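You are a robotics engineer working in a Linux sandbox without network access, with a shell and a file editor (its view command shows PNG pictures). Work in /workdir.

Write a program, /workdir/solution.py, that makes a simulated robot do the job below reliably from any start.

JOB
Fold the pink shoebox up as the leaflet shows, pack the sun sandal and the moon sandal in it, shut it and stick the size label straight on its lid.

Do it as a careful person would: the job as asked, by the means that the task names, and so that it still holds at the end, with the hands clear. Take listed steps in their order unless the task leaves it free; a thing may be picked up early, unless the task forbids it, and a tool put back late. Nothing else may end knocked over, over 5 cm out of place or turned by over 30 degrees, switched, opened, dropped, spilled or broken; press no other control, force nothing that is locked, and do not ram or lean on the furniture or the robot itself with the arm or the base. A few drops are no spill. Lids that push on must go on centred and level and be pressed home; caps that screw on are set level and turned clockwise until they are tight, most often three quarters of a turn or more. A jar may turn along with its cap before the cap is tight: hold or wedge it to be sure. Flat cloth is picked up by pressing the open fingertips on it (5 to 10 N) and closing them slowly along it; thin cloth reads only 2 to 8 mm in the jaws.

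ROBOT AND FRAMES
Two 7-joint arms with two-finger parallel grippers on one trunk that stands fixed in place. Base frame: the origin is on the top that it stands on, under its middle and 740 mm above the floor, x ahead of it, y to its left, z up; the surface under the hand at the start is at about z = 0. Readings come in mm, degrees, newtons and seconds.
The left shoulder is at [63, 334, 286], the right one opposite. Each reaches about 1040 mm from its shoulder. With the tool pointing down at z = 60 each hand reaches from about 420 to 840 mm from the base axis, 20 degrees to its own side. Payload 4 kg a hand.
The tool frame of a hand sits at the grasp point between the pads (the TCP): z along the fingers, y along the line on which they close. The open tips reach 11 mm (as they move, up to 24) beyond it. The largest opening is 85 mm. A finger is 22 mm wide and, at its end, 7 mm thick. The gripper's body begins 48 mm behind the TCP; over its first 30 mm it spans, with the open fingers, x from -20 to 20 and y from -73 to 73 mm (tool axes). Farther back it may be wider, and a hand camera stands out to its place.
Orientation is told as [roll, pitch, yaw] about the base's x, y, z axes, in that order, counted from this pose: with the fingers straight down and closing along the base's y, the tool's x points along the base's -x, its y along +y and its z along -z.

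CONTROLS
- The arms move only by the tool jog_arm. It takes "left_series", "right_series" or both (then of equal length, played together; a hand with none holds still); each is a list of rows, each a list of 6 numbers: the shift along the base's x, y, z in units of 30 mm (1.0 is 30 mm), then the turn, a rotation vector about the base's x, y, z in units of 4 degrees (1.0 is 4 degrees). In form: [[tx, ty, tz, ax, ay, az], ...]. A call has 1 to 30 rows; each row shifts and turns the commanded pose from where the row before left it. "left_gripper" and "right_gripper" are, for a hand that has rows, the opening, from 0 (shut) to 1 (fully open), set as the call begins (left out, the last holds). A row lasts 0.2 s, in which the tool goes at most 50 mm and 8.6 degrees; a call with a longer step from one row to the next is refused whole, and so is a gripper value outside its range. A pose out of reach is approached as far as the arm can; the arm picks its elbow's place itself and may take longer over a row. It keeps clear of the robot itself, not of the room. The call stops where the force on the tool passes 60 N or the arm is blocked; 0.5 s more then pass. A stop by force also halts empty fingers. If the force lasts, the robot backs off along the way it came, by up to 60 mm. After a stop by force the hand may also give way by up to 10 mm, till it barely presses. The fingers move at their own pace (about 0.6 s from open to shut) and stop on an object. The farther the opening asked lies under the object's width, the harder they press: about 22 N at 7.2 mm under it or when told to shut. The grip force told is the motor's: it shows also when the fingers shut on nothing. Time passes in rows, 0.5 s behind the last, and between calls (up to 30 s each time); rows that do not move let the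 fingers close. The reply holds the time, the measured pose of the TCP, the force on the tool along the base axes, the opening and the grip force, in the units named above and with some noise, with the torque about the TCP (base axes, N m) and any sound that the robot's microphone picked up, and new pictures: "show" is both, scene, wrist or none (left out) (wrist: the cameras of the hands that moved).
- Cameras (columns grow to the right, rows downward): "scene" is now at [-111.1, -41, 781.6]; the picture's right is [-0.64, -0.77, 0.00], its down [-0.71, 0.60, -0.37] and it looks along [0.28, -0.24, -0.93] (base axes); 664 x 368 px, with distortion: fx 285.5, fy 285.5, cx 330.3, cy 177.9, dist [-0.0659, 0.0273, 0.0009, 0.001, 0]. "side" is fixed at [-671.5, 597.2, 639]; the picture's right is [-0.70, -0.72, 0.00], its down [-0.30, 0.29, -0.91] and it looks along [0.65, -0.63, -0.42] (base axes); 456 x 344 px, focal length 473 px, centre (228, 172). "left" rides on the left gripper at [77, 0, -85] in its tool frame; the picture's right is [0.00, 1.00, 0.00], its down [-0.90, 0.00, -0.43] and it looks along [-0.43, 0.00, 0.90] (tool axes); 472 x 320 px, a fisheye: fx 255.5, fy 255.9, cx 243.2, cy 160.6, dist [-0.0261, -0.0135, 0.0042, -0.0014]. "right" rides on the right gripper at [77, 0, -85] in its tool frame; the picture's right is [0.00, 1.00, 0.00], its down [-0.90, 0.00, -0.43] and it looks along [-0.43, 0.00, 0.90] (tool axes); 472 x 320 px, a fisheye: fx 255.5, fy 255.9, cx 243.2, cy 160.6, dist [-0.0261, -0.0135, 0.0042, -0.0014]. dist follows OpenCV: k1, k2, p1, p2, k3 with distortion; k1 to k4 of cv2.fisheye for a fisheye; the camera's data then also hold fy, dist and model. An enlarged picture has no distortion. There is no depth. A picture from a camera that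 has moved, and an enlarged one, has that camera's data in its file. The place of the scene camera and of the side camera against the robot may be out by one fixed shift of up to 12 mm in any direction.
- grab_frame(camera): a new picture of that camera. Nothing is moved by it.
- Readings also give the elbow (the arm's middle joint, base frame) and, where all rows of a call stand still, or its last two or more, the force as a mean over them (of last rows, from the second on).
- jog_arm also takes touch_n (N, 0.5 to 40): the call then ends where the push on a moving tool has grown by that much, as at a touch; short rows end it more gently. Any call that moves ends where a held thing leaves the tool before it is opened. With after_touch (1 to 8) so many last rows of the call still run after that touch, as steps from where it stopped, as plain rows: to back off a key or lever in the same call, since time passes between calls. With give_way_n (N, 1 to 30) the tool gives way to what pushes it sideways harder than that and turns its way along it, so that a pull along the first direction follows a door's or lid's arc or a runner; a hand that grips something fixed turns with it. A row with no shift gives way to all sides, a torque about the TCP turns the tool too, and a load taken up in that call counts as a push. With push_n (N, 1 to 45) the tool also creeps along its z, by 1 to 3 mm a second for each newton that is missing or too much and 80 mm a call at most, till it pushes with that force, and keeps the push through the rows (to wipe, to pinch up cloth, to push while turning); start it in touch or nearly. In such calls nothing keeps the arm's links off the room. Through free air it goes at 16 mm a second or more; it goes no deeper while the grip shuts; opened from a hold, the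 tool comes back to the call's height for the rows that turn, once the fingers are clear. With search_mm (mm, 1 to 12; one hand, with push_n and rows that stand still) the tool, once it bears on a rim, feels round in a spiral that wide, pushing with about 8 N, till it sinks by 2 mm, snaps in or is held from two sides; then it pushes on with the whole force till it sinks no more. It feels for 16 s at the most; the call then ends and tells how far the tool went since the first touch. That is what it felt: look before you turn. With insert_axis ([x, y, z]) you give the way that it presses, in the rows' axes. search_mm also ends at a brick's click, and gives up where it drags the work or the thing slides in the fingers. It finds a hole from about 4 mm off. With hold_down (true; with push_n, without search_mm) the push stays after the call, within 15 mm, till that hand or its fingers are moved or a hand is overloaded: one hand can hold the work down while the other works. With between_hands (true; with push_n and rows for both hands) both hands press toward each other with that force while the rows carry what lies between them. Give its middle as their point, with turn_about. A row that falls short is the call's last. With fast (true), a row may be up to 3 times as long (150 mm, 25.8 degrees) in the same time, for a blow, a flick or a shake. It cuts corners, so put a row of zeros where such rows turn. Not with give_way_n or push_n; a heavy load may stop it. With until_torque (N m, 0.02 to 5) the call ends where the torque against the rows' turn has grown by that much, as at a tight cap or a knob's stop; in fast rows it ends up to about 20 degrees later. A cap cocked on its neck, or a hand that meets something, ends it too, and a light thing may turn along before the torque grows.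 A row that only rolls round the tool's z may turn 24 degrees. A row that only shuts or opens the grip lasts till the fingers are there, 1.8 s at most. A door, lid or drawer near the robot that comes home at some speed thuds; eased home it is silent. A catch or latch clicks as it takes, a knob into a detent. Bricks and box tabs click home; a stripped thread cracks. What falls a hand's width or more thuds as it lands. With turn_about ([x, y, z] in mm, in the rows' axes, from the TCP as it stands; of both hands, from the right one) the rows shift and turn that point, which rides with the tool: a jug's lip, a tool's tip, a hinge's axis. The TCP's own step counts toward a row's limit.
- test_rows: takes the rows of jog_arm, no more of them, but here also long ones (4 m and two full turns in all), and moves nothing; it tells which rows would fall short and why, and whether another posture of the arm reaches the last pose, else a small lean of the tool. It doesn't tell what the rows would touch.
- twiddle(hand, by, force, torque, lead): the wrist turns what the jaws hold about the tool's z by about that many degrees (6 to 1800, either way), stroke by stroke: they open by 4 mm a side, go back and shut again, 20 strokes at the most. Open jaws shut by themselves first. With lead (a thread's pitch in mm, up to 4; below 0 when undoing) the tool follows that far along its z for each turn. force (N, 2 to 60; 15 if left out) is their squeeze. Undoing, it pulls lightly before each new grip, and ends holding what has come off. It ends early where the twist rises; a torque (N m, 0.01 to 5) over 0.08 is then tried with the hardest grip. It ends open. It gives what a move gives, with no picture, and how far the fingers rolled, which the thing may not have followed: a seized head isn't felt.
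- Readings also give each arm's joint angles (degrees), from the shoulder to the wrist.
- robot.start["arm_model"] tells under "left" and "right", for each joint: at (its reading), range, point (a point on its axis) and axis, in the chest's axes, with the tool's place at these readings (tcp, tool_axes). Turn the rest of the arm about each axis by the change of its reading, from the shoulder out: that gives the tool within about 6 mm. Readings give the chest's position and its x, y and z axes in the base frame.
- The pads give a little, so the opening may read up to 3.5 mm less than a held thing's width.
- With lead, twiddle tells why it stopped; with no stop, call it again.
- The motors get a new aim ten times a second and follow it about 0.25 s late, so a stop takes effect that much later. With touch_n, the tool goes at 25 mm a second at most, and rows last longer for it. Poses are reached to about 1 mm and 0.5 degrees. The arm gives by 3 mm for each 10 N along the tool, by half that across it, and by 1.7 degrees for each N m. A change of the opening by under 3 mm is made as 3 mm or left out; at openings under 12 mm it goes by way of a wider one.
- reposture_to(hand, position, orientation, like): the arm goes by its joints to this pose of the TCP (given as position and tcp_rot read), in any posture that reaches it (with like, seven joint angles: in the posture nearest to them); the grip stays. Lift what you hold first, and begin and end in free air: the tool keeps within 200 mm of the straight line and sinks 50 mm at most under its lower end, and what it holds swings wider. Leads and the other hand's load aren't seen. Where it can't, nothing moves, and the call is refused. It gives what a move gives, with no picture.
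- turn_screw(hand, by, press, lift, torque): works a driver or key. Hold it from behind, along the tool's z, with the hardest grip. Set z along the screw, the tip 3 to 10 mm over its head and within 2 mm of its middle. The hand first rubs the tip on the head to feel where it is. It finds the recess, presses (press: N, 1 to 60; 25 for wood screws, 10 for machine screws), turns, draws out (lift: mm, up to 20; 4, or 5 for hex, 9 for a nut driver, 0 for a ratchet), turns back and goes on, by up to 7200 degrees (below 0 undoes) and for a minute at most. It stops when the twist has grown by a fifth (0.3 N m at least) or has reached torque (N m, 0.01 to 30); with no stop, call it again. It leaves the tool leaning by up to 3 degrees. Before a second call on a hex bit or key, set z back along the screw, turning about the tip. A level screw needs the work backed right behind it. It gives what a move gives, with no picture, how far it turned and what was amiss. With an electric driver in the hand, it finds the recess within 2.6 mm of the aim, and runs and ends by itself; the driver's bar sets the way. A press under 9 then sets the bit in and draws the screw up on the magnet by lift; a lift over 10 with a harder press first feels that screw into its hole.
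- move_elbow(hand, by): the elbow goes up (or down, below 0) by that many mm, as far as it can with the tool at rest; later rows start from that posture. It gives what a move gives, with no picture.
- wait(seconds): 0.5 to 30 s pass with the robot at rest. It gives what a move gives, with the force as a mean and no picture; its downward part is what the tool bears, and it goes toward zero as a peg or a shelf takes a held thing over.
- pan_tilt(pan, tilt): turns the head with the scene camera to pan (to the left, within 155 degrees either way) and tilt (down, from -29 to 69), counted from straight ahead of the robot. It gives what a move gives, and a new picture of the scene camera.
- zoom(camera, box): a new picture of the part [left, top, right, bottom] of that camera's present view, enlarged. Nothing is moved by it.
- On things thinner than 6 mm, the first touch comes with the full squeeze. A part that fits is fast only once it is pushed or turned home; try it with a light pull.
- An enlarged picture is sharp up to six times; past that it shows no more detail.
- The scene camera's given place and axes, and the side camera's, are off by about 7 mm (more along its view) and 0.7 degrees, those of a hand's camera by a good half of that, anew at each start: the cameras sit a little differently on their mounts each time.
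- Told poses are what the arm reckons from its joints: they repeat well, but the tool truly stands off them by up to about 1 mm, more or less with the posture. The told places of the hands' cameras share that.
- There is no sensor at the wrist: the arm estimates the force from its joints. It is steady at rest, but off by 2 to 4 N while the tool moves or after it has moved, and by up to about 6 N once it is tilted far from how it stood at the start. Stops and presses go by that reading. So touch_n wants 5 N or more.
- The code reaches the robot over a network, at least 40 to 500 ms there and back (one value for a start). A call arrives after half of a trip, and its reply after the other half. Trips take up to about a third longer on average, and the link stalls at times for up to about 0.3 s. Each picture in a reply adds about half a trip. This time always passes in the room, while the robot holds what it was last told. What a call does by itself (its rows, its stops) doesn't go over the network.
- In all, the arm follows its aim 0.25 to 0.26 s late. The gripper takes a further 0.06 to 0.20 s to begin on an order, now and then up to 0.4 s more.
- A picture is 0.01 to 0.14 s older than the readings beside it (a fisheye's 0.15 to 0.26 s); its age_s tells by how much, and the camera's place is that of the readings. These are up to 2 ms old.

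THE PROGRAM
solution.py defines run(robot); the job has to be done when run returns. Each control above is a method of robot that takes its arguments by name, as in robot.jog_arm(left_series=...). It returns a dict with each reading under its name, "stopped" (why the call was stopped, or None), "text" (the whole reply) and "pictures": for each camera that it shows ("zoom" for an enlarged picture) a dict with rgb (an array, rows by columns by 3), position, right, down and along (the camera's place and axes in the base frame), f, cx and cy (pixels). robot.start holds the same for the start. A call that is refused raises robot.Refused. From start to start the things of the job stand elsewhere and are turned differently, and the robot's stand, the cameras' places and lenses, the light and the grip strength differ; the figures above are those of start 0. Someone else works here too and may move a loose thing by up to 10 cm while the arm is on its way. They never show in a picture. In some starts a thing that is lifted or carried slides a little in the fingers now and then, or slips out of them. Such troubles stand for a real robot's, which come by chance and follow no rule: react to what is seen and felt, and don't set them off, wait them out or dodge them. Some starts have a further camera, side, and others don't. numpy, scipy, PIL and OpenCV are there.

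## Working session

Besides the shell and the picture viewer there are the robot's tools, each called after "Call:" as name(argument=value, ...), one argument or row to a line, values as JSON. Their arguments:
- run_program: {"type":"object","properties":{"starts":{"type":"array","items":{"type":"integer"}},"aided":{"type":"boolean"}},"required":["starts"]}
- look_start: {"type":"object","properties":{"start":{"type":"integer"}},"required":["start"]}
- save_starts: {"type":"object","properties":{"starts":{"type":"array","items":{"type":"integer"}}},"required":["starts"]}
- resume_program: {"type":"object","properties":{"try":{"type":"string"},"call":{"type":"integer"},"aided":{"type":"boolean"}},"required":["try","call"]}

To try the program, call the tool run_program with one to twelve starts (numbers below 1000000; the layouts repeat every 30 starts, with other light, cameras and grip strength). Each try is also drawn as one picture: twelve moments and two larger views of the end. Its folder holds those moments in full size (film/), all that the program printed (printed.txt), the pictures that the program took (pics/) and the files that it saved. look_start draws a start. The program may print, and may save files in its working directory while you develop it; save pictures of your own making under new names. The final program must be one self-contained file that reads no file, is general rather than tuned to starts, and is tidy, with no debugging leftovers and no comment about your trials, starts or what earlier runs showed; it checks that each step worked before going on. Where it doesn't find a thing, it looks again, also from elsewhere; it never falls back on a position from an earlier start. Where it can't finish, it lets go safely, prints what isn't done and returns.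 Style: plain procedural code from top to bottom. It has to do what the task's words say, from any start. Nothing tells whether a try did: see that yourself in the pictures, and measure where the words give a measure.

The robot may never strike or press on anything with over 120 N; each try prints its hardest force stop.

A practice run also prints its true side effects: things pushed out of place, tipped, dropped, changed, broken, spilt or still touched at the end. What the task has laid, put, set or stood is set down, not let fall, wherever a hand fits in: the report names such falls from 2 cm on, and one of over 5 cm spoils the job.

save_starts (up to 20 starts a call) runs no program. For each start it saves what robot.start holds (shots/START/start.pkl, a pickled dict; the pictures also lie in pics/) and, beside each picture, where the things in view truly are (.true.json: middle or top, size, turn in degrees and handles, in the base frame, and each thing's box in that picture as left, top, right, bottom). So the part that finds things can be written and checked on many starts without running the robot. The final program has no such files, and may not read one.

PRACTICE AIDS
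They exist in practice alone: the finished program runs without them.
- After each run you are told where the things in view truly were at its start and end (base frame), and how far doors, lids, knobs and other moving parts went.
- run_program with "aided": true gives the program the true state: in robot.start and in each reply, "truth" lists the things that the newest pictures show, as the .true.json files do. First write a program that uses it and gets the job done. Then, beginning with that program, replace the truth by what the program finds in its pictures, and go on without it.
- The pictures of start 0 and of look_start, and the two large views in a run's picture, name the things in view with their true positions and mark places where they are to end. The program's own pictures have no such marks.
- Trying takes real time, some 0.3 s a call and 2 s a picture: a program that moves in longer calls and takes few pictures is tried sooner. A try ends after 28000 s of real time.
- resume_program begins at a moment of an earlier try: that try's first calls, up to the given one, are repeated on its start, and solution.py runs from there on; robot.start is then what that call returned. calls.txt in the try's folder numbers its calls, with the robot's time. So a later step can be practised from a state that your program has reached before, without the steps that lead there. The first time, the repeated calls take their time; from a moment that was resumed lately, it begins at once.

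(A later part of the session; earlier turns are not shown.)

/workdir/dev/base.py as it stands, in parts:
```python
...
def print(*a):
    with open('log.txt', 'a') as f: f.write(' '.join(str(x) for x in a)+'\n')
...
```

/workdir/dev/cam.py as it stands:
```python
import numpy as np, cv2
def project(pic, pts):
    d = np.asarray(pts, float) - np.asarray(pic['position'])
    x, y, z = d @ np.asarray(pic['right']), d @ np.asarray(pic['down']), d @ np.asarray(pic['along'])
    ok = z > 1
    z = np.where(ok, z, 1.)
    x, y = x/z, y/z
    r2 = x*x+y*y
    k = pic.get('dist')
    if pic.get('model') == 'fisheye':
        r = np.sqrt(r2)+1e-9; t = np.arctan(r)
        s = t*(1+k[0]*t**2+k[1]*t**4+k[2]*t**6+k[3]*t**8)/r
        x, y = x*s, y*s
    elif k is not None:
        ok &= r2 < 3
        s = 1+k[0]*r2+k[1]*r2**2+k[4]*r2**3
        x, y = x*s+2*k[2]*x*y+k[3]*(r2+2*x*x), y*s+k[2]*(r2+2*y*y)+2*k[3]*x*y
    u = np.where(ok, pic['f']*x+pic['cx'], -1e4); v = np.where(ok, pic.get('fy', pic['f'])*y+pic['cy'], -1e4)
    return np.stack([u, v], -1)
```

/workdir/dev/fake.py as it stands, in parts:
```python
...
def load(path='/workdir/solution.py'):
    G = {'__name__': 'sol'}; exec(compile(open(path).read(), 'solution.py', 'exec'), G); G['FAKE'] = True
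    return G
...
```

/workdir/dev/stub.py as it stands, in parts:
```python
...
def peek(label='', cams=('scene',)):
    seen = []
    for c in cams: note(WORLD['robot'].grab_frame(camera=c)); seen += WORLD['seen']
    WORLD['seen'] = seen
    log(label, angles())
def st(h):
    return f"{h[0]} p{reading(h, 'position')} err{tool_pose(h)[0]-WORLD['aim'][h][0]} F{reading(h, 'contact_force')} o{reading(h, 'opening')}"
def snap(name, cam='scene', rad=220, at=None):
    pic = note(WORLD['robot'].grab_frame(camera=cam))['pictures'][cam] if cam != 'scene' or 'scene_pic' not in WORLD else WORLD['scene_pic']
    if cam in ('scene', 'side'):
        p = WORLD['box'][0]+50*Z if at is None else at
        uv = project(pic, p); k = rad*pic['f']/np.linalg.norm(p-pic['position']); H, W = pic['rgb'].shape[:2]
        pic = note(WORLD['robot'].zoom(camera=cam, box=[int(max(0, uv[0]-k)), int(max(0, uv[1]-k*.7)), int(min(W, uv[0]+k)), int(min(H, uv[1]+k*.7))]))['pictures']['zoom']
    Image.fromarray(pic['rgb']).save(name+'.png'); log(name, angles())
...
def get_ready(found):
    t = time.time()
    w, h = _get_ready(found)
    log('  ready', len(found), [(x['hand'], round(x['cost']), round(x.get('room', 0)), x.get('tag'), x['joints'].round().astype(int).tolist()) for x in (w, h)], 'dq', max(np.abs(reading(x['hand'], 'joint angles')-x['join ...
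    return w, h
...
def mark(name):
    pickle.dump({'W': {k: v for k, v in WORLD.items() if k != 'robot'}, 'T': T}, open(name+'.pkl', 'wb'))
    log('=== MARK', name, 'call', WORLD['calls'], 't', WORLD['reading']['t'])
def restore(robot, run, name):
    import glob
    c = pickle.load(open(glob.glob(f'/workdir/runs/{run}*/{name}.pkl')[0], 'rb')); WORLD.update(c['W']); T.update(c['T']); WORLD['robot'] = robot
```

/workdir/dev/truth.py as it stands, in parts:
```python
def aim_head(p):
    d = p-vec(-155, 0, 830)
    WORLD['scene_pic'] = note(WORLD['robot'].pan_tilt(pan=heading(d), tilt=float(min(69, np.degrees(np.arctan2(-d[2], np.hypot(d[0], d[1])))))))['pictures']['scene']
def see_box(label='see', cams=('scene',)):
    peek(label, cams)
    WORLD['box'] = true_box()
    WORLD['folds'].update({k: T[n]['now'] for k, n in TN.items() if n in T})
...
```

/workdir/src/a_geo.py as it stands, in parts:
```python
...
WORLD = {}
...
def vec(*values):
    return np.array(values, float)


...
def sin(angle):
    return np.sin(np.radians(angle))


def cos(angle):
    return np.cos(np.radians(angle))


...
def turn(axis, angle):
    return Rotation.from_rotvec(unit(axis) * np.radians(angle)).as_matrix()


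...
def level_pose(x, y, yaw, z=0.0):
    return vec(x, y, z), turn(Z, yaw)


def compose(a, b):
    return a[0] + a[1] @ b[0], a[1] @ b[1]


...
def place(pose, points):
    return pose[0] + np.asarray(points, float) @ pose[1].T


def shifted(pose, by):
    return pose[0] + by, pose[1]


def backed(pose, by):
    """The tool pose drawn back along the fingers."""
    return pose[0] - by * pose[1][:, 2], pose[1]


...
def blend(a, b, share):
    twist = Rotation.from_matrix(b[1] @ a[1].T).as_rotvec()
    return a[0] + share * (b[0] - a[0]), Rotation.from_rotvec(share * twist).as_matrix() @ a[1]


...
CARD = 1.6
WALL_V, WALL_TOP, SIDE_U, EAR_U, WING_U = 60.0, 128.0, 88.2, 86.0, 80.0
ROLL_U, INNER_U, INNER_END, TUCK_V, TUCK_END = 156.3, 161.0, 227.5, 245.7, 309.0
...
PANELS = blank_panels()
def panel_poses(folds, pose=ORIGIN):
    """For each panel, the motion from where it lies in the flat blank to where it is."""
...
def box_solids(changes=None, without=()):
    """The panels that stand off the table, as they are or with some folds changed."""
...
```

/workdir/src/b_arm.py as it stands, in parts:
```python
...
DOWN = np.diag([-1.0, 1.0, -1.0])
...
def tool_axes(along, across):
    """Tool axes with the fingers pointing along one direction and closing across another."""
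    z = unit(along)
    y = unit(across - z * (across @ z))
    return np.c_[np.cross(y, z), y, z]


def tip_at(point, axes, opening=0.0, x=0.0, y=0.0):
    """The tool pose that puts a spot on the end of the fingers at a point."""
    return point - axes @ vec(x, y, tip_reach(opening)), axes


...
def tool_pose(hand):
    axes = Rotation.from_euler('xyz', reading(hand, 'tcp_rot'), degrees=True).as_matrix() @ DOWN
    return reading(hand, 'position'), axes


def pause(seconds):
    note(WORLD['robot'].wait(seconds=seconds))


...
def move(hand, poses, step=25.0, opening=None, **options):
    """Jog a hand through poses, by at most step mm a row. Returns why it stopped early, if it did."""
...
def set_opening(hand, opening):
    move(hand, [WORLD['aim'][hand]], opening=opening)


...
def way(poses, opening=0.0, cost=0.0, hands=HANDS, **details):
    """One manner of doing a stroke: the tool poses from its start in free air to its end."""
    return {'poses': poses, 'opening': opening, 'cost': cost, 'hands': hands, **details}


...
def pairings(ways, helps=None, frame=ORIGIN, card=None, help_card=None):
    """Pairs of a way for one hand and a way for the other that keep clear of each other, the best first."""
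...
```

```bash
cd /workdir && cat src/d_fold.py && cat dev/e1.py && cat dev/stub.py && cat mk.sh last.sh
```

```text
# ---------------------------------------------------------------- folding

def on_box(poses):
    return [compose(WORLD['box'], pose) for pose in poses]


def sprung(angle):
    """The angle that a crease springs back to after it has been held at this one."""
    return angle * (0.4 + 0.00145 * abs(angle))


def standing_on(point, axes):
    """The pose in which the shut fingertips just touch a level surface at a point."""
    return tip_at(point + Z * (np.abs(axes[2, :2]) @ (11, 6.5)), axes)


def hold_ways(spots, push=None):
    """Ways to press the card down at one of the spots; the fingers are stiffest against a push along their x."""
    ways = []
    for (rank, spot), spin, tilt in itertools.product(enumerate(spots), range(0, 360, 30), (0, 20, -20, 40, -40)):
        axes = turn(Z, spin) @ turn(Y, tilt) @ DOWN
        pose = standing_on(vec(*spot, CARD), axes)
        askew = 0 if push is None else abs(axes[:, 1] @ push)
        ways.append(way([backed(pose, 90), pose], cost=3 * rank + abs(tilt) / 8 + 12 * askew, tag=(spot, spin, tilt)))
    return ways


def hold_down(holder, depth=5.5):
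    pose = on_box(holder['poses'])[1]
    move(holder['hand'], [backed(pose, 8)], opening=0)
    move(holder['hand'], [pose, shifted(pose, -depth * Z)], 4)


def let_up(holder):
    pose = tool_pose(holder['hand'])
    move(holder['hand'], [shifted(pose, 2 * Z), backed(pose, 90)])


def pusher(push, spin, tilt=0.0, lean=0.0):
    """Axes for shut fingers that push along a level direction with their narrow side, tips ahead by tilt."""
    across = np.cross(Z, push)
    return turn(push, lean) @ tool_axes(sin(tilt) * push - cos(tilt) * Z, spin * across)


def edge_at(point, axes, push, opening=0.0):
    """The pose that puts the lowest spot of the fingertips' leading edge at a point."""
    return tip_at(point + Z * 6.5 * abs(axes[2, 1]), axes, opening, x=11 * np.sign(axes[:, 0] @ push))


def arc_point(hinge, out, radius, angle):
    return hinge + radius * (cos(angle) * out + sin(angle) * Z)


def pry_points(hinge, out, length, angle):
    """The track on which a finger bears on a flat flap's edge and takes it up to an angle."""
    points = [hinge + (length + 12) * out + 60 * Z, hinge + (length + 12) * out - Z]
    for a in np.r_[0:angle:10, angle]:
        points.append(arc_point(hinge, out, length - np.interp(a, (0, 30, 90), (6, 8, 16)), a) - Z)
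    return points


def pry_up(name, hinges, out, length, angle, spots, seconds):
    """Lift a flap off the table by its edge and fold it to an angle while the other hand holds the blank."""
    ways = []
    for hinge, spin, lean in itertools.product(hinges, (1, -1), (0, 12, -12, 25, -25)):
        axes = pusher(-out, spin, lean=lean)
        points = pry_points(hinge, out, length, angle)
        back = [arc_point(hinge, out, length - 10, a) for a in np.linspace(angle, sprung(angle) - 5, 4)[1:]]
        points += back + [back[-1] + 20 * out + 20 * Z, back[-1] + 20 * out + 60 * Z]
        ways.append(way([edge_at(p, axes, -out) for p in points], cost=abs(lean), tag=(spin, lean)))
    work, holder = get_ready(pairings(ways, hold_ways(spots, out), WORLD['box']))
    hand, poses = work['hand'], on_box(work['poses'])
    hold_down(holder)
    move(hand, [shifted(poses[1], 8 * Z)], opening=0)
    move(hand, poses[1:3], 5)
    log(st(hand), st(holder['hand']))
    move(hand, poses[3:-5], 6)
    pause(seconds)
    peek('held')
    move(hand, poses[-5:])
    let_up(holder)
    WORLD['folds'][name] = sprung(angle)


def pinch_on(name, folds, spot, out, spin, lean=0.0):
    """The pose, in the box's frame, in which the fingertips pinch a panel at a spot of the flat blank."""
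    axes = turn(Z, lean) @ tool_axes(-out, spin * Z)
    return compose(panel_poses({**WORLD['folds'], **folds})[name], tip_at(vec(*spot, CARD / 2), axes))


def pull_lid_up():
    """Take the tuck flap and draw lid and back wall upright with it."""
    start = max(WORLD['folds']['tuck'], 65)
    ways = []
    for spin, lean in itertools.product((1, -1), (0, 15, -15, 30, -30)):
        poses = [pinch_on('tuck', {'back': a, 'lid': 0, 'tuck': np.interp(a, (0, 95), (start, 5))},
                          (0, TUCK_END - 28), Y, spin, lean) for a in np.linspace(0, 95, 9)]
        ends = [pinch_on('tuck', {'back': a, 'lid': 0, 'tuck': 95 - a}, (0, TUCK_END - 28), Y, spin, lean) for a in (80, 65, 52)]
        ways.append(way([backed(poses[0], 60)] + poses + ends + [backed(ends[-1], 60)], 40, abs(lean) / 2, tag=(spin, lean)))
    swept = [s for a in (60, 95) for s in box_solids({'back': a, 'tuck': 0})]
    work, holder = get_ready(pairings(ways, hold_ways([(0, -20), (0, 10)], Y), WORLD['box'], [], swept))
    hand, poses = work['hand'], on_box(work['poses'])
    hold_down(holder)
    move(hand, poses[:2], opening=40)
    set_opening(hand, 0); peek(st(hand))
    move(hand, poses[2:6], 15); peek(st(hand))
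    move(hand, poses[6:-4], 15); peek(st(hand))
    pause(3); snap('p1', 'side')
    move(hand, poses[-4:-1], 15); peek(st(hand))
    set_opening(hand, 40)
    move(hand, poses[-1:])
    let_up(holder)
    WORLD['folds'].update(back=50, tuck=30)


def bend_back_wall(angle):
    hinge, start = vec(0, WALL_V, 0), WORLD['folds']['back']
    ways = []
    for spin, tilt, lean in itertools.product((1, -1), (45, 35), (0, 15, -15, 30, -30)):
        def pose(a):
            return edge_at(arc_point(hinge, Y, 52, a), pusher(-Y, spin, np.interp(a, (60, 110), (tilt, 20)), lean), -Y)
        away = shifted(pose(start), 70 * Y)
        poses = [away] + [pose(a) for a in np.r_[start:angle:12, angle]] + [pose(a) for a in np.linspace(angle, 70, 5)[1:]]
        ways.append(way(poses + [shifted(poses[-1], 40 * Y)], cost=abs(lean) + 45 - tilt, tag=(spin, tilt, lean)))
    swept = [s for a in (90, 105, 120) for s in box_solids({'back': a, 'tuck': 0})]
    work, holder = get_ready(pairings(ways, hold_ways([(0, -35), (60, -35), (-60, -35)], Y), WORLD['box'], [], swept))
    hand, poses = work['hand'], on_box(work['poses'])
    hold_down(holder)
    move(hand, poses[:2], 15, opening=0); peek('touch')
    move(hand, poses[2:-5], 10); peek('start')
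    pause(4); snap('b1', 'side')
    move(hand, poses[-5:], 10)
    let_up(holder)
    WORLD['folds']['back'] = sprung(angle)


def slide_box(goal):
    """Take the box by its front wall and slide it to another place."""
    ways, start = [], WORLD['box']
    for u, spin, lean in itertools.product((35, -35), (1, -1), (0, 15, -15, 30, -30)):
        grip = pinch_on('front', {}, (u, -92), -Y, spin, lean)
        poses = [compose(blend(start, goal, share), grip) for share in np.linspace(0, 1, 10)]
        ways.append(way([backed(poses[0], 70)] + poses + [backed(poses[-1], 70)], 40, abs(lean) / 2, tag=(u, spin, lean)))
    work, _ = get_ready(pairings(ways, card=[]))
    hand, poses = work['hand'], work['poses']
    move(hand, poses[:2], opening=40)
    set_opening(hand, 0)
    move(hand, poses[2:-1], 20)
    set_opening(hand, 40)
    move(hand, poses[-1:])
    WORLD['box'] = goal


def fold_ear(wall, side, angle):
    """Push an ear round with the fingertips, low down so that its wall stays upright."""
    name, toward = (wall + ' ear', side), 1 if wall == 'front' else -1
    start = WORLD['folds'][name]
    hinge = vec(side * EAR_U, -toward * (WALL_V + 1), 0)
    angles = np.r_[start - 20, start:angle:12, angle, np.linspace(angle, sprung(angle) - 10, 4)[1:]]
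    leans = ((0, 0), (15, 0), (0, 15), (-15, 0), (0, -15)) if wall == 'front' else ((32, 0), (45, 0), (35, -15))
    ways = []
    for (outward, ahead), spin, twist in itertools.product(leans, range(0, 360, 45), (0, 90, -90)):
        poses = []
        for a in angles:
            share = np.clip((a - 30) / 70, 0, 1) if wall == 'back' else 0
            top = unit((side * sin(outward * (1 - share)), toward * sin(ahead + share * (20 - ahead)), cos(outward * (1 - share))))
            axes = tool_axes(-top, turn(Z, spin + twist * np.clip(a / 110, 0, 1)) @ Y)
            out, push = vec(side * cos(a), toward * sin(a), 0), vec(-side * sin(a), toward * cos(a), 0)
            poses.append(standing_on(hinge + 38 * out - (np.abs(push @ axes[:, :2]) @ (11, 6.5) + 1) * push + 12 * Z, axes))
        ways.append(way([backed(poses[0], 90)] + poses + [backed(poses[-1], 90)],
                        cost=(abs(outward) + abs(ahead)) / 5 + abs(twist) / 30, tag=(outward, ahead, spin, twist)))
    holds = hold_ways([(-side * 30, 0), (-side * 190, 0), (-side * 140, 0)])
    work, holder = get_ready(pairings(ways, holds, WORLD['box'], box_solids(without=[name])))
    hand, poses = work['hand'], on_box(work['poses'])
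    hold_down(holder)
    move(hand, poses[:2], opening=0)
    move(hand, poses[2:7], 10); peek('mid')
    move(hand, poses[7:-4], 10)
    pause(3); snap('e' + short(name))
    move(hand, poses[-4:])
    let_up(holder)
    WORLD['folds'][name] = sprung(angle)


def run(robot):
    restore(robot, '024_start3', 'a')
    pry_up('tuck', [vec(0, TUCK_V, 0)], Y, TUCK_END-TUCK_V, 100, [(0, -20)], 2); see_box()
    pull_lid_up(); see_box(); mark('b')
    bend_back_wall(140); see_box(); snap('b2', 'side'); mark('c')
    pry_up('front', [vec(u, -WALL_V, 0) for u in (35, -35)], -Y, 67.6, 140, [(0, 20)], 4); see_box(); mark('d')
    slide_box(level_pose(270, 80, -100)); aim_head(WORLD['box'][0]); see_box(); mark('e')
    for wall, side in itertools.product(('front', 'back'), (1, -1)):
        fold_ear(wall, side, 135); see_box()
    mark('f')
# ---- dev helpers
import time, pickle, traceback
from PIL import Image
np.set_printoptions(precision=1, suppress=True, linewidth=200)
T = {}; T0 = time.time()
def log(*a):
    with open('log.txt', 'a') as f: f.write(' '.join(str(x) for x in a)+'\n')
_note = note
def note(reply):
    if reply.get('truth'):
        WORLD['seen'] = [t['name'].replace('pink shoebox ', '') for t in reply['truth']]
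        for t in reply['truth']: T[t['name'].replace('pink shoebox ', '')] = t
    if reply.get('stopped'): log('   STOP', reply['stopped'][:250])
    WORLD['calls'] = WORLD.get('calls', -1)+1
    return _note(reply)
TN = {'front': 'front wall', 'back': 'back wall', 'lid': 'lid', 'tuck': 'tuck flap'}
for s_, n_ in ((1, 'right'), (-1, 'left')):
    TN.update({('front ear', s_): n_+' front ear', ('back ear', s_): n_+' back ear', ('outer', s_): n_+' outer wall', ('rim', s_): n_+' wall top', ('inner', s_): n_+' inner wall', ('wing', s_): n_+' lid wing'})
def short(n): return n if isinstance(n, str) else ''.join(w[0] for w in n[0].split())+'+-'[n[1] < 0]
def true_box():
    b = T['pink shoebox']; yaw = b['yaw']
    ys = [yaw+wrap(heading(np.array(T[TN[n]]['axis'])*PANELS[n][2][0])-yaw) for n in ('front', 'back', 'lid', 'tuck') if TN[n] in WORLD['seen']]
    return level_pose(b['centre'][0], b['centre'][1], np.clip(np.mean(ys), yaw-0.5, yaw+0.5) if ys else yaw)
def angles():
    b = T.get('pink shoebox', {})
    return f"#{WORLD['calls']} t{WORLD['reading']['t']:.0f} box{'' if 'pink shoebox' in WORLD['seen'] else '?'}{b.get('centre')} y{b.get('yaw')} t{b.get('tilt')} " + ' '.join(f"{short(k)}{'=' if n in WORLD['seen'] else '?'}{T[n]['now']:.0f}" for k, n in TN.items() if n in T and abs(T[n]['now']) > 1.5)
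def peek(label='', cams=('scene',)):
    seen = []
    for c in cams: note(WORLD['robot'].grab_frame(camera=c)); seen += WORLD['seen']
    WORLD['seen'] = seen
    log(label, angles())
def st(h):
    return f"{h[0]} p{reading(h, 'position')} err{tool_pose(h)[0]-WORLD['aim'][h][0]} F{reading(h, 'contact_force')} o{reading(h, 'opening')}"
def snap(name, cam='scene', rad=220, at=None):
    pic = note(WORLD['robot'].grab_frame(camera=cam))['pictures'][cam] if cam != 'scene' or 'scene_pic' not in WORLD else WORLD['scene_pic']
    if cam in ('scene', 'side'):
        p = WORLD['box'][0]+50*Z if at is None else at
        uv = project(pic, p); k = rad*pic['f']/np.linalg.norm(p-pic['position']); H, W = pic['rgb'].shape[:2]
        pic = note(WORLD['robot'].zoom(camera=cam, box=[int(max(0, uv[0]-k)), int(max(0, uv[1]-k*.7)), int(min(W, uv[0]+k)), int(min(H, uv[1]+k*.7))]))['pictures']['zoom']
    Image.fromarray(pic['rgb']).save(name+'.png'); log(name, angles())
_get_ready = get_ready
def get_ready(found):
    t = time.time()
    w, h = _get_ready(found)
    log('  ready', len(found), [(x['hand'], round(x['cost']), round(x.get('room', 0)), x.get('tag'), x['joints'].round().astype(int).tolist()) for x in (w, h)], 'dq', max(np.abs(reading(x['hand'], 'joint angles')-x['joints']).max().round() for x in (w, h)), f'real {time.time()-T0:.0f}')
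    return w, h
def begin(robot):
    WORLD.update(robot=robot, load={h: np.zeros((0, 4)) for h in HANDS}, solids={}, random=np.random.default_rng(0), folds={n: 0. for n in PANELS})
    note(robot.start)
    if 'reading' not in WORLD: pause(0.5)
    WORLD['aim'] = {h: tool_pose(h) for h in HANDS}
def mark(name):
    pickle.dump({'W': {k: v for k, v in WORLD.items() if k != 'robot'}, 'T': T}, open(name+'.pkl', 'wb'))
    log('=== MARK', name, 'call', WORLD['calls'], 't', WORLD['reading']['t'])
def restore(robot, run, name):
    import glob
    c = pickle.load(open(glob.glob(f'/workdir/runs/{run}*/{name}.pkl')[0], 'rb')); WORLD.update(c['W']); T.update(c['T']); WORLD['robot'] = robot
#!/bin/bash
cd /workdir; cat src/a_geo.py src/b_arm.py dev/cam.py dev/stub.py "$@" > solution.py
#!/bin/bash
d=$(ls -d /workdir/runs/* | sort -V | tail -${1:-1}); for x in $d; do echo $x; cat $x/log.txt; tail -8 $x/printed.txt 2>/dev/null; done
```

```bash
cd /workdir && cat dev/truth.py && cat dev/fake.py && cat dev/cam.py && ls runs | tail -20
```

```text
def aim_head(p):
    d = p-vec(-155, 0, 830)
    WORLD['scene_pic'] = note(WORLD['robot'].pan_tilt(pan=heading(d), tilt=float(min(69, np.degrees(np.arctan2(-d[2], np.hypot(d[0], d[1])))))))['pictures']['scene']
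def see_box(label='see', cams=('scene',)):
    peek(label, cams)
    WORLD['box'] = true_box()
    WORLD['folds'].update({k: T[n]['now'] for k, n in TN.items() if n in T})
def true_room():
    t = T.get('label feeder')
    if t: WORLD['solids']['feeder'] = prism(level_pose(t['centre'][0], t['centre'][1], t['yaw']), rectangle(-60, 60, -85, 60), 0, 75)
    WORLD['solids']['leaflet'] = prism(ORIGIN, rectangle(-260, -60, 230, 660), 0, 265)
    WORLD['solids']['wall'] = prism(ORIGIN, rectangle(-2000, -280, -2000, 2000), -700, 2000)
    WORLD['solids']['shirt'] = prism(level_pose(195, -254, 0), rectangle(-110, 110, -120, 120), 0, 50)
def true_sandal(n):
    t = T[n+' sandal']
    return level_pose(t['centre'][0], t['centre'][1], t['yaw'])
def carry(a, spots):
    ways = []
    for spin, tilt in itertools.product((0, 180), (0, 15, -15, 30, -30)):
        g = (vec(0, 0, 27), turn(X, tilt) @ turn(Z, 90+spin) @ DOWN)
        ways.append(way([backed(g, 90), g, shifted(g, 90*Z)], 70, abs(tilt)/2))
    w, _ = get_ready(pairings(ways, frame=a)); h, ps = w['hand'], [compose(a, p) for p in w['poses']]; g = w['poses'][1]
    move(h, ps[:2], opening=70); set_opening(h, 40); move(h, ps[2:], 40)
    ways = []
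    for b in spots:
        q = compose(b, g); ways.append(way([shifted(q, 90*Z), q, backed(q, 90)], 70, hands=(h,)))
    w, _ = get_ready(pairings(ways)); ps = w['poses']
    move(h, ps[:2]); set_opening(h, 70); move(h, ps[2:])
def drag(goal, g, depth):
    ways = []
    for spin in range(0, 360, 30):
        for v, lean in itertools.product((55,), (0, 15, -15)):
            p = standing_on(vec(0, v, CARD), turn(Z, spin) @ turn(Y, lean) @ DOWN)
            a, b = compose(WORLD['box'], p), compose(goal, p)
            ways.append(way([shifted(a, 50*Z), a, b, shifted(b, 50*Z)], g, abs(lean)/2))
    w, _ = get_ready(pairings(ways)); h, ps = w['hand'], w['poses']
    move(h, [shifted(ps[1], 10*Z)], opening=g); move(h, [shifted(ps[1], -depth*Z)], 5); log(st(h))
    move(h, [shifted(ps[2], -depth*Z)], 12); log(st(h)); move(h, ps[3:])
    WORLD['box'] = goal; see_box(f'drag {goal[0]} {heading(goal[1][:, 0]):.0f}')
CENTROID = vec(0, 56, 0)
def dragged(pose, spot, shift, c=150, n=6):
    poses = [pose]
    for _ in range(n):
        arm = pose[1] @ (spot-CENTROID); d = shift/n
        pose = shifted(compose(swung(place(pose, spot), Z, np.degrees(np.cross(arm, d)[2]/(c*c+arm@arm))), pose), d)
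        poses.append(pose)
    return poses
def drag1(spot, shift, depth=6):
    spot = vec(*spot, 0); shift = vec(*shift, 0); ways = []
    track = dragged(WORLD['box'], spot, shift)
    for spin, lean in itertools.product(range(0, 360, 30), (0, 15, -15, 30, -30)):
        p = standing_on(spot+CARD*Z, turn(Z, spin) @ turn(Y, lean) @ DOWN)
        ps = [compose(b, p) for b in track]
        ways.append(way([shifted(ps[0], 50*Z)]+ps+[shifted(ps[-1], 50*Z)], 0, abs(lean)/2+15*abs(ps[3][1][:, 1]@unit(shift)), tag=(spin, lean)))
    w, _ = get_ready(pairings(ways)); h, ps = w['hand'], w['poses']
    move(h, [shifted(ps[1], 10*Z)], opening=0); move(h, [shifted(ps[1], -depth*Z)], 5)
    move(h, [shifted(p, -depth*Z) for p in ps[2:-1]], 12); log(st(h)); move(h, ps[-1:])
    b0 = WORLD['box']; WORLD['box'] = track[-1]; see_box(f'drag {track[-1][0]} {heading(track[-1][1][:, 0]):.0f}')
    log('  follow', place(WORLD['box'], spot)-place(b0, spot), shift, 'turn', wrap(heading(WORLD['box'][1][:, 0])-heading(b0[1][:, 0])), wrap(heading(track[-1][1][:, 0])-heading(b0[1][:, 0])))
# kinematic stand-in for the robot: python3 dev/fake.py START | checkpoint.pkl
import sys, pickle, json, glob, os, time
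import numpy as np
from scipy.spatial.transform import Rotation
def load(path='/workdir/solution.py'):
    G = {'__name__': 'sol'}; exec(compile(open(path).read(), 'solution.py', 'exec'), G); G['FAKE'] = True
    return G
class Fake:
    class Refused(Exception): pass
    def __init__(s, G, src):
        s.G = G; s.t = 0; s.n = 0
        if str(src).isdigit():
            d = pickle.load(open(f'/workdir/shots/{src}/start.pkl', 'rb')); th = {}
            for f in glob.glob(f'/workdir/shots/{src}/pics/*.true.json'):
                for t in json.load(open(f))['things']: th[t['name']] = t
            s.truth = list(th.values())
        else:
            c = pickle.load(open(src, 'rb')); d = c['W']['reading']; s.truth = list(c['T'].values())
        s.q = {h: np.array(d[h+'_joint angles'], float) for h in ('left', 'right')}
        s.g = {h: d[h+'_opening'] for h in s.q}
        s.start = s.reply()
    def reply(s):
        r = {'t': s.t, 'stopped': None, 'truth': s.truth, 'pictures': {'scene': None}, 'text': ''}; s.n += 1
        for h, q in s.q.items():
            p, R = s.G['forward'](h, q)[2:4]
            r.update({h+'_position': p, h+'_tcp_rot': Rotation.from_matrix(R @ s.G['DOWN']).as_euler('xyz', degrees=True), h+'_joint angles': q.copy(), h+'_opening': s.g[h], h+'_contact_force': [0, 0, 15]})
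        return r
    def jog_arm(s, **kw):
        for h in s.q:
            p, R = s.G['forward'](h, s.q[h])[2:4]
            if h+'_gripper' in kw: s.g[h] = kw[h+'_gripper']*85
            for row in kw.get(h+'_series', []):
                p = p+np.array(row[:3])*30; R = Rotation.from_rotvec(np.radians(row[3:])*4).as_matrix() @ R
                q, e = s.G['follow'](h, s.q[h][None], p[None], R[None]); s.q[h] = q[0]; s.t += 0.2
                if e[0] > 8 or (q[0] > s.G['JOINT_HIGH']).any() or (q[0] < s.G['JOINT_LOW']).any(): s.G['log']('!!! jog beyond limits', h, q[0].round(), e)
        s.t += 0.8
        return s.reply()
    def reposture_to(s, hand, position, orientation, like):
        s.t += 1.5+np.abs(s.q[hand]-like).max()/40; s.q[hand] = np.array(like); return s.reply()
    def wait(s, seconds): s.t += seconds; return s.reply()
    def pan_tilt(s, **k): return s.reply()
    def grab_frame(s, **k): return s.reply()
if __name__ == '__main__':
    G = load(); G['log'] = print
    G['snap'] = G['peek'] = G['mark'] = lambda *a, **k: None
    sb = G['see_box']
    G['see_box'] = lambda *a, **k: print('see', *a) if 'box' in G['WORLD'] else sb()
    r = Fake(G, sys.argv[1]); G['run'](r); print('sim time', r.t, 'calls', r.n)
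import numpy as np, cv2
def project(pic, pts):
    d = np.asarray(pts, float) - np.asarray(pic['position'])
    x, y, z = d @ np.asarray(pic['right']), d @ np.asarray(pic['down']), d @ np.asarray(pic['along'])
    ok = z > 1
    z = np.where(ok, z, 1.)
    x, y = x/z, y/z
    r2 = x*x+y*y
    k = pic.get('dist')
    if pic.get('model') == 'fisheye':
        r = np.sqrt(r2)+1e-9; t = np.arctan(r)
        s = t*(1+k[0]*t**2+k[1]*t**4+k[2]*t**6+k[3]*t**8)/r
        x, y = x*s, y*s
    elif k is not None:
        ok &= r2 < 3
        s = 1+k[0]*r2+k[1]*r2**2+k[4]*r2**3
        x, y = x*s+2*k[2]*x*y+k[3]*(r2+2*x*x), y*s+k[2]*(r2+2*y*y)+2*k[3]*x*y
    u = np.where(ok, pic['f']*x+pic['cx'], -1e4); v = np.where(ok, pic.get('fy', pic['f'])*y+pic['cy'], -1e4)
    return np.stack([u, v], -1)
007_start19
008_start19
009_start19
010_start19
011_start19
012_start19
013_start19
014_start19
015_start3
016_start3
017_start3
018_start3
019_start3
020_start3
021_start3
022_start3
023_start19
023_start3
024_start3
025_start3
```

```bash
cd /workdir && ls pics runs/025_start3 runs/025_start3/film runs/024_start3 | head -120; cat runs/025_start3/log.txt; python3 -c "
import json,glob
d=json.load(open(glob.glob('shots/3/pics/*scene.true.json')[0]))
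for t in d['things']: print({k:v for k,v in t.items() if k!='box'})
" | cut -c1-330
```

```text
pics:
a.png
b.png
m0.png
m12.png
m24.png

runs/024_start3:
a.pkl
b.pkl
b1.png
b2.png
c.pkl
calls.txt
film
film.png
log.txt
pics
printed.txt
solution.py

runs/025_start3:
b010.png
b05.png
b1.png
b2.png
c.pkl
calls.txt
film
film.png
log.txt
pics
printed.txt
solution.py

runs/025_start3/film:
00_73s.png
01_90s.png
02_110s.png
03_138s.png
04_161s.png
05_165s.png
06_168s.png
07_173s.png
08_178s.png
09_186s.png
10_191s.png
11_197s.png
  ready 6 [('right', 5, 48, (-1, 45, 0), [21, 43, 0, 119, 98, -44, -26]), ('left', 12, 39, ((0, -42), 90, -40), [-60, 38, 0, 116, -29, 61, -19])] dq 2.0 real 71
l p[306.7 417.7  26.9] err[0.1 0.1 5.2] F[-0.5  2.7 12.8] o0.0
(265, 4) #76 t161 box[318.0, 361.0, 1.0] y-170.0 t0 tuck=36
(215, 5) #78 t163 box[318.0, 361.0, 1.0] y-170.0 t0 tuck=36
(212, 15) #80 t164 box[318.0, 361.0, 1.0] y-170.0 t0 back=6 lid=5 tuck=38
(210, 25) #82 t166 box[318.0, 361.0, 1.0] y-170.0 t0 back=12 lid=10 tuck=42
(205, 40) #84 t168 box[318.0, 361.0, 1.0] y-170.0 t0 back=23 lid=15 tuck=51
b05 #86 t168 box[318.0, 361.0, 1.0] y-170.0 t0 back=23 lid=15 tuck=51
(165, 40) #88 t170 box[318.0, 361.0, 1.0] y-170.0 t0 lid=45 tuck=93
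(130, 36) #90 t171 box[318.0, 361.0, 1.0] y-170.0 t0 lid=20 tuck=141
(100, 34) #92 t172 box[318.0, 361.0, 1.0] y-170.0 t0 back=2 lid=14 tuck=72
(75, 34) #94 t174 box[318.0, 361.0, 1.0] y-170.0 t0 lid=13 tuck=91
(55, 36) #96 t175 box[318.0, 361.0, 1.0] y-170.0 t0 lid=12 tuck=110
b010 #98 t175 box[318.0, 361.0, 1.0] y-170.0 t0 lid=12 tuck=110
start #100 t178 box[318.0, 361.0, 1.0] y-170.0 t0 back=4 lid=17 tuck?110
held #102 t183 box[318.0, 361.0, 1.0] y-170.0 t0 back=4 lid=17 tuck?110
b1 #104 t183 box[318.0, 361.0, 1.0] y-170.0 t0 back=4 lid=17 tuck?110
back #106 t185 box[318.0, 361.0, 1.0] y-170.0 t0 back=4 lid=17 tuck?110
back #108 t186 box[318.0, 361.0, 1.0] y-170.0 t0 back=4 lid=17 tuck?110
back #110 t188 box[318.0, 361.0, 1.0] y-170.0 t0 back=4 lid=17 tuck?110
back #112 t189 box[318.0, 361.0, 1.0] y-170.0 t0 back=4 lid=17 tuck=72
back #114 t191 box[318.0, 361.0, 1.0] y-170.0 t0 back=4 lid=15 tuck=67
back #116 t195 box[318.0, 361.0, 1.0] y-170.0 t0 lid=7 tuck=50
see #118 t197 box[318.0, 361.0, 3.0] y-170.0 t2 back=2 lid=7 tuck=50
b2 #120 t197 box[318.0, 361.0, 3.0] y-170.0 t2 back=2 lid=7 tuck=50
=== MARK c call 120 t 196.8
{'name': 'pink shoebox', 'centre': [306.0, 490.0, 1.0], 'size': [176.0, 120.0, 2.0], 'yaw': 173.0, 'tilt': 0, 'foot_top_z': [0.0, 2.0]}
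{'name': 'sun sandal', 'centre': [332.0, 55.0, 14.0], 'size': [49.0, 128.0, 28.0], 'yaw': -19.0, 'tilt': 0, 'foot_top_z': [0.0, 29.0]}
{'name': 'pink shoebox inside', 'top': [305.0, 486.0, 2.0], 'size': [137.0, 94.0], 'yaw': 173.0}
{'name': 'moon sandal', 'centre': [38.0, 145.0, 14.0], 'size': [49.0, 128.0, 28.0], 'yaw': -13.0, 'tilt': 0, 'foot_top_z': [0.0, 29.0]}
{'name': 'size label', 'centre': [299.0, 723.0, 75.0], 'size': [92.0, 92.0, 0.0], 'yaw': 101.0, 'tilt': 0, 'foot_top_z': [74.0, 76.0]}
{'name': 'label feeder', 'centre': [263.0, 716.0, 38.0], 'size': [120.0, 118.0, 75.0], 'yaw': 101.0, 'tilt': 0, 'foot_top_z': [0.0, 75.0]}
{'name': 'pink shoebox right front ear', 'centre': [206.0, 596.0, 1.0], 'handles': [[185.0, 595.0, 1.0]], 'moves': 'turns', 'axis': [0.13, 0.99, 0.0], 'pivot': [233.0, 595.0, 1.0], 'now': -0.0, 'shut_open': [90.0, 0.0]}
{'name': 'pink shoebox right wall top', 'centre': [148.0, 510.0, 1.0], 'moves': 'turns', 'axis': [0.13, 0.99, 0.0], 'pivot': [151.0, 510.0, 1.0], 'now': 0.0, 'shut_open': [90.0, 0.0]}
{'name': 'pink shoebox right outer wall', 'centre': [185.0, 506.0, 1.0], 'moves': 'turns', 'axis': [0.13, 0.99, 0.0], 'pivot': [218.0, 501.0, 1.0], 'now': -0.0, 'shut_open': [90.0, 0.0]}
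{'name': 'pink shoebox right inner wall', 'centre': [113.0, 515.0, 1.0], 'handles': [[87.0, 518.0, 1.0]], 'moves': 'turns', 'axis': [0.13, 0.99, 0.0], 'pivot': [146.0, 510.0, 1.0], 'now': 0.0, 'shut_open': [90.0, 0.0]}
{'name': 'pink shoebox front wall', 'centre': [318.0, 583.0, 1.0], 'moves': 'turns', 'axis': [0.99, -0.13, 0.0], 'pivot': [314.0, 549.0, 1.0], 'now': 0.0, 'shut_open': [90.0, 0.0]}
{'name': 'pink shoebox tuck flap', 'centre': [271.0, 216.0, 1.0], 'handles': [[268.0, 193.0, 1.0]], 'moves': 'turns', 'axis': [-0.99, 0.13, 0.0], 'pivot': [275.0, 246.0, 1.0], 'now': -0.0, 'shut_open': [90.0, 0.0]}
{'name': 'pink shoebox left lid wing', 'centre': [387.0, 290.0, 1.0], 'handles': [[411.0, 275.0, 1.0]], 'moves': 'turns', 'axis': [-0.13, -0.99, 0.0], 'pivot': [362.0, 295.0, 1.0], 'now': 0.0, 'shut_open': [90.0, 0.0]}
{'name': 'pink shoebox right back ear', 'centre': [182.0, 413.0, 1.0], 'handles': [[162.0, 419.0, 1.0]], 'moves': 'turns', 'axis': [0.13, 0.99, 0.0], 'pivot': [209.0, 407.0, 1.0], 'now': 0.0, 'shut_open': [90.0, 0.0]}
{'name': 'pink shoebox lid', 'centre': [282.0, 304.0, 1.0], 'moves': 'turns', 'axis': [-0.99, 0.13, 0.0], 'pivot': [290.0, 363.0, 1.0], 'now': 0.0, 'shut_open': [90.0, 0.0]}
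{'name': 'pink shoebox left front ear', 'centre': [430.0, 567.0, 1.0], 'handles': [[450.0, 560.0, 1.0]], 'moves': 'turns', 'axis': [-0.13, -0.99, 0.0], 'pivot': [403.0, 573.0, 1.0], 'now': -0.0, 'shut_open': [90.0, 0.0]}
```

View /workdir/start0/pics/000_side.png

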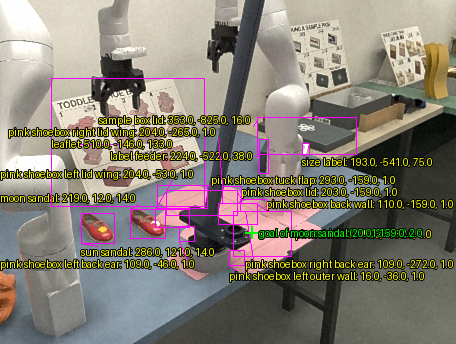

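```bash
cd /workdir
cat > src/d_fold.py <<'EOF'
# ---------------------------------------------------------------- strokes on the box

def on_box(poses):
    return [compose(WORLD['box'], pose) for pose in poses]


def leg(poses, step=25.0, opening=None, rest=0.0):
    """A part of a stroke: poses to go through, mm a row, the opening set at its start, seconds held at its end."""
    return {'poses': poses, 'step': step, 'opening': opening, 'rest': rest}


def stroke(legs, cost=0.0, **details):
    poses = [pose for part in legs for pose in part['poses']]
    return way(poses, max(part['opening'] or 0 for part in legs), cost, legs=legs, **details)


def sprung(angle):
    """The angle that a crease springs back to after it has been held at this one."""
    return angle * (0.4 + 0.00145 * abs(angle))


def standing_on(point, axes):
    """The pose in which the shut fingertips just touch a level surface at a point."""
    return tip_at(point + Z * (np.abs(axes[2, :2]) @ (11, 6.5)), axes)


def hold_ways(spots, push=None):
    """Ways to press the card down at one of the spots; the fingers are stiffest against a push along their x."""
    ways = []
    for (rank, spot), spin, tilt in itertools.product(enumerate(spots), range(0, 360, 30), (0, 20, -20, 40, -40)):
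        axes = turn(Z, spin) @ turn(Y, tilt) @ DOWN
        pose = standing_on(vec(*spot, CARD), axes)
        askew = 0 if push is None else abs(axes[:, 1] @ push)
        ways.append(way([backed(pose, 90), pose], cost=3 * rank + abs(tilt) / 8 + 12 * askew, tag=(spot, spin, tilt)))
    return ways


def hold_down(holder, depth=5.5):
    pose = on_box(holder['poses'])[1]
    move(holder['hand'], [backed(pose, 8)], opening=0)
    move(holder['hand'], [pose, shifted(pose, -depth * Z)], 4)


def let_up(holder):
    pose = tool_pose(holder['hand'])
    move(holder['hand'], [shifted(pose, 2 * Z), backed(pose, 90)])


def perform(job):
    work, holder = get_ready(pairings(job['ways'], job['holds'], WORLD['box'], job['card'], job['swept']))
    if job['holds']:
        hold_down(holder)
    for i, part in enumerate(work['legs']):
        move(work['hand'], on_box(part['poses']), part['step'], part['opening'])
        if part['rest']:
            pause(part['rest'])
        if WORLD.get('verbose'): peek(f'   {i} ' + st(work['hand']))
    if job['holds']:
        let_up(holder)
    WORLD['folds'].update(job['after'])


def job_of(ways, holds, after, touched=(), passing=()):
    """A piece of work: its ways, the ways to hold the box for it, and the card that each hand has to avoid."""
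    swept = box_solids() + [solid for folds in passing for solid in box_solids(folds, set(PANELS) - set(touched))]
    return {'ways': ways, 'holds': holds, 'after': after, 'card': box_solids(without=touched), 'swept': swept}


def pusher(push, spin, tilt=0.0, lean=0.0):
    """Axes for shut fingers that push along a level direction with their narrow side, tips ahead by tilt."""
    across = np.cross(Z, push)
    return turn(push, lean) @ tool_axes(sin(tilt) * push - cos(tilt) * Z, spin * across)


def edge_at(point, axes, push):
    """The pose that puts the lowest spot of the fingertips' leading edge at a point."""
    return tip_at(point + Z * 6.5 * abs(axes[2, 1]), axes, x=11 * np.sign(axes[:, 0] @ push))


def arc_point(hinge, out, radius, angle):
    return hinge + radius * (cos(angle) * out + sin(angle) * Z)


def pry_legs(hinge, out, length, angle, rest_angle, seconds, axes):
    """Bear on a flat flap's edge, take it up to an angle, hold it there and ease it back."""
    def at(points):
        return [edge_at(point, axes, -out) for point in points]

    start = hinge + (length + 12) * out
    arc = [arc_point(hinge, out, length - np.interp(a, (0, 30, 90), (6, 8, 16)), a) - Z for a in np.r_[0:angle:10, angle]]
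    back = [arc_point(hinge, out, length - 14, a) for a in np.linspace(angle, rest_angle - 5, 4)[1:]]
    away = back[-1] + 22 * out
    return [leg(at([start + 85 * Z, start + 7 * Z]), opening=0), leg(at([start - Z, arc[0]]), 5),
            leg(at(arc[1:]), 6, rest=seconds), leg(at(back + [away, away + (85 - away[2]) * Z]), 15)]


def pry_ways(hinges, out, turns):
    ways = []
    for hinge, spin, lean in itertools.product(hinges, (1, -1), (0, 12, -12, 25, -25)):
        axes = pusher(-out, spin, lean=lean)
        legs = [part for ahead, *arc in turns for part in pry_legs(hinge + ahead * out, out, *arc, axes)]
        ways.append(stroke(legs, abs(lean), tag=(spin, lean)))
    return ways


def pinch_on(name, folds, spot, out, spin, lean=0.0):
    """The pose, in the box's frame, in which the fingertips pinch a panel at a spot of the flat blank."""
    axes = turn(Z, lean) @ tool_axes(-out, spin * Z)
    return compose(panel_poses({**WORLD['folds'], **folds})[name], tip_at(vec(*spot, CARD / 2), axes))


LID = ('lid', 'tuck', ('wing', 1), ('wing', -1))


def front_wall_job(angle=140):
    ways = pry_ways([vec(u, -WALL_V, 0) for u in (35, -35)], -Y, [(0, 67.6, angle, sprung(angle), 4)])
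    moving = ('front', ('front ear', 1), ('front ear', -1))
    return job_of(ways, hold_ways([(0, 25), (0, 45)], Y), {'front': sprung(angle)}, moving, [{'front': angle}])


def tuck_lift_job(angle=110):
    ways = pry_ways([vec(0, TUCK_V, 0)], Y, [(0, TUCK_END - TUCK_V, angle, sprung(angle), 2)])
    return job_of(ways, hold_ways([(0, 150), (0, 170)], Y), {'tuck': sprung(angle)}, ['tuck'], [{'tuck': angle}])


def back_wall_job(angle=142):
    """Lead the lid by its tuck flap: first lift it to start the crease, then push the wall over with it."""
    ways, start = [], WORLD['folds']['tuck']
    for spin, lean, tilt in itertools.product((1, -1), (0, 15, -15, 30, -30), (0, 15)):
        def at(path):
            return [pinch_on('tuck', {'back': back, 'lid': slope - back, 'tuck': 90 - tilt - slope},
                             (0, TUCK_END - 22), Y, spin, lean) for back, slope in path]

        grip, = at([(0, 0)])
        near = shifted(grip, 41 * vec(0, cos(start) - sin(tilt), sin(start) - cos(tilt)))
        end = at([(110, 40), (sprung(angle) - 5, 30)])
        legs = [leg([backed(near, 70), near], opening=45), leg([grip], 8), leg([grip], opening=0),
                leg(at([(a, a) for a in (15, 30, 45)]), 15, rest=1.5),
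                leg(at([(30, 30), (15, 15), (5, 0), (20, 0), (40, 0), (60, 5), (90, 20), (115, 33), (angle, 45)]), 10, rest=4),
                leg(end, 12), leg(end[-1:], opening=45), leg([backed(end[-1], 60)])]
        ways.append(stroke(legs, abs(lean) / 2, tag=(spin, lean, tilt)))
    moving = LID + ('back', ('back ear', 1), ('back ear', -1))
    after = {'back': sprung(angle) - 5, 'lid': -55, 'tuck': 58}
    return job_of(ways, hold_ways([(0, -20), (0, -30)], Y), after, moving, [{'back': angle, 'lid': 45 - angle}])


def ear_job(wall, side, angle=140):
    name, end = (wall + ' ear', side), 1 if wall == 'back' else -1
    ways, start = [], WORLD['folds'][name]
    for spin, lean in itertools.product((1, -1), (0, 15, -15, 30, -30)):
        def at(angles, upright=86):
            return [pinch_on(name, {name: a, wall: upright}, (side * 120, end * 104), end * Y, spin, lean) for a in angles]

        grip, = at([start], WORLD['folds'][wall])
        back = at(np.linspace(angle, sprung(angle), 4)[1:])
        legs = [leg([backed(grip, 60), grip], opening=30), leg([grip], opening=0),
                leg(at(np.r_[start:angle:15, angle]), 12, rest=3), leg(back, 12),
                leg(back[-1:], opening=30), leg([backed(back[-1], 60)])]
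        ways.append(stroke(legs, abs(lean) / 2, tag=(spin, lean)))
    return job_of(ways, hold_ways([(-side * 45, 0), (-side * 125, 0)]), {name: sprung(angle)}, [name], [{name: angle}])


def side_of(side):
    return [(name, side) for name in ('outer', 'rim', 'inner')]


def side_crease_job(side):
    """Start the creases of a side: first the two at the wall's top, then the one at its foot."""
    roll = (ROLL_U + INNER_U) / 2 - SIDE_U
    ways = pry_ways([vec(side * SIDE_U, 0, 0)], side * X, [(roll, INNER_END - SIDE_U - roll, 155, 75, 2), (0, roll + 2, 88, 46, 3)])
    return job_of(ways, hold_ways([(-side * 40, 0)], X), dict(zip(side_of(side), (46, 40, 40))), side_of(side),
                  [dict(zip(side_of(side), (90, 40, 40)))])


def side_roll_job(side):
    """One finger stands the outer wall up while the other turns the inner wall down; a squeeze sets the tabs."""
    ways, out, start = [], side * X, WORLD['folds']['outer', side]
    hinge = vec(side * SIDE_U, 0, 0)
    for spin, lean, slant in itertools.product((1, -1), (0, 12, -12, 24, -24), (40, 34)):
        def at(point, tilt, opening, below):
            """The outer finger's pad lies on a point and reaches so far below it."""
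            axes = tool_axes(-sin(tilt) * out - cos(tilt) * Z, spin * out)
            return tip_at(point + below * axes[:, 2], axes @ turn(Y, lean), opening, y=spin * opening / 2)

        top = hinge + out + 69 * Z
        first = at(arc_point(hinge, out, 70, start) + 10 * out, slant, 55, 11)
        arc = [at(arc_point(hinge + out, out, 69, a), slant, 55, 11) for a in np.linspace(start, 91, 5)]
        home = at(top - 3 * out, 0, 0, 45)
        legs = [leg([backed(first, 70), first], 15, opening=55), leg(arc, 8),
                leg([at(top, tilt, 55, 11) for tilt in np.linspace(slant, 0, 5)[1:]] + [at(top, 0, 55, 22)], 8),
                leg([at(top, 0, 36, 28), at(top, 0, 36, 40)], 8, opening=36),
                leg([at(top, 0, 20, 45)], 8, opening=20), leg([home], 8, opening=0, rest=0.5),
                leg([home], opening=25), leg([backed(home, 80)])]
        ways.append(stroke(legs, abs(lean) / 2 + 40 - slant, tag=(spin, lean, slant)))
    return job_of(ways, hold_ways([(-side * 50, 0), (-side * 125, 0)][:2 if WORLD['folds']['outer', -side] < 5 else 1], X),
                  dict.fromkeys(side_of(side), 90), side_of(side), [dict(zip(side_of(side), (90, 45, 45)))])


def slide_box(goal):
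    """Take the box by its front wall and slide it to another place."""
    ways, start = [], WORLD['box']
    for u, spin, lean in itertools.product((35, -35), (1, -1), (0, 15, -15, 30, -30)):
        grip = pinch_on('front', {}, (u, -92), -Y, spin, lean)
        poses = [compose(blend(start, goal, share), grip) for share in np.linspace(0, 1, 10)]
        ways.append(way([backed(poses[0], 70)] + poses + [backed(poses[-1], 70)], 40, abs(lean) / 2, tag=(u, spin, lean)))
    work, _ = get_ready(pairings(ways, card=[]))
    hand, poses = work['hand'], work['poses']
    move(hand, poses[:2], opening=40)
    set_opening(hand, 0)
    move(hand, poses[2:-1], 20)
    set_opening(hand, 40)
    move(hand, poses[-1:])
    WORLD['box'] = goal


EOF
cat > dev/e1.py <<'EOF'
def run(robot):
    restore(robot, '024_start3', 'a')
    perform(front_wall_job()); see_box()
    perform(tuck_lift_job()); see_box(); mark('b'); WORLD['verbose'] = 1
    perform(back_wall_job()); see_box(); snap('b2', 'side'); mark('c')
    if WORLD['folds']['back'] < 65: return
    slide_box(level_pose(330, 40, -100)); aim_head(WORLD['box'][0]); see_box(); mark('e')
    for wall, side in itertools.product(('front', 'back'), (1, -1)):
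        perform(ear_job(wall, side)); see_box(); WORLD['verbose'] = 0
    snap('ears'); mark('f')
    if 'FAKE' in globals():
        for side in (1, -1):
            perform(side_crease_job(side)); see_box()
            perform(side_roll_job(side)); see_box()
EOF
./mk.sh dev/truth.py src/d_fold.py dev/e1.py; time python3 dev/fake.py runs/024_start3/a.pkl
```

```text
  ready 43 [('left', 9, 55, (1, 0), [-11, 23, 30, 126, -19, 36, -45]), ('right', 12, 39, ((0, 25), 270, -40), [52, 46, 0, 94, 108, -30, 110])] dq 0.0 real 1
see
  ready 18 [('right', 7, 55, (1, 0), [49, 36, 0, 96, 0, 49, -128]), ('left', 10, 37, ((0, 150), 90, -40), [-32, 32, 0, 138, -58, 45, -14])] dq 0.0 real 2
see
  ready 8 [('right', 3, 97, (-1, 0, 0), [54, 39, 0, 85, 0, 57, -44]), ('left', 24, 14, ((0, -20), 90, -20), [-40, 21, 0, 131, -26, 42, -39])] dq 0.0 real 3
seeTraceback (most recent call last):
  File "/workdir/dev/fake.py", line 48, in <module>
    r = Fake(G, sys.argv[1]); G['run'](r); print('sim time', r.t, 'calls', r.n)
                              ~~~~~~~~^^^
  File "solution.py", line 913, in run
    slide_box(level_pose(330, 40, -100)); aim_head(WORLD['box'][0]); see_box(); mark('e')
    ~~~~~~~~~^^^^^^^^^^^^^^^^^^^^^^^^^^^
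  File "solution.py", line 897, in slide_box
    work, _ = get_ready(pairings(ways, card=[]))
              ~~~~~~~~~^^^^^^^^^^^^^^^^^^^^^^^^^
  File "solution.py", line 619, in get_ready
    w, h = _get_ready(found)
           ~~~~~~~~~~^^^^^^^
  File "solution.py", line 554, in get_ready
    raise RuntimeError('the hands find no way to the work')
RuntimeError: the hands find no way to the work

real	0m3.337s
user	0m4.178s
sys	0m0.486s
```

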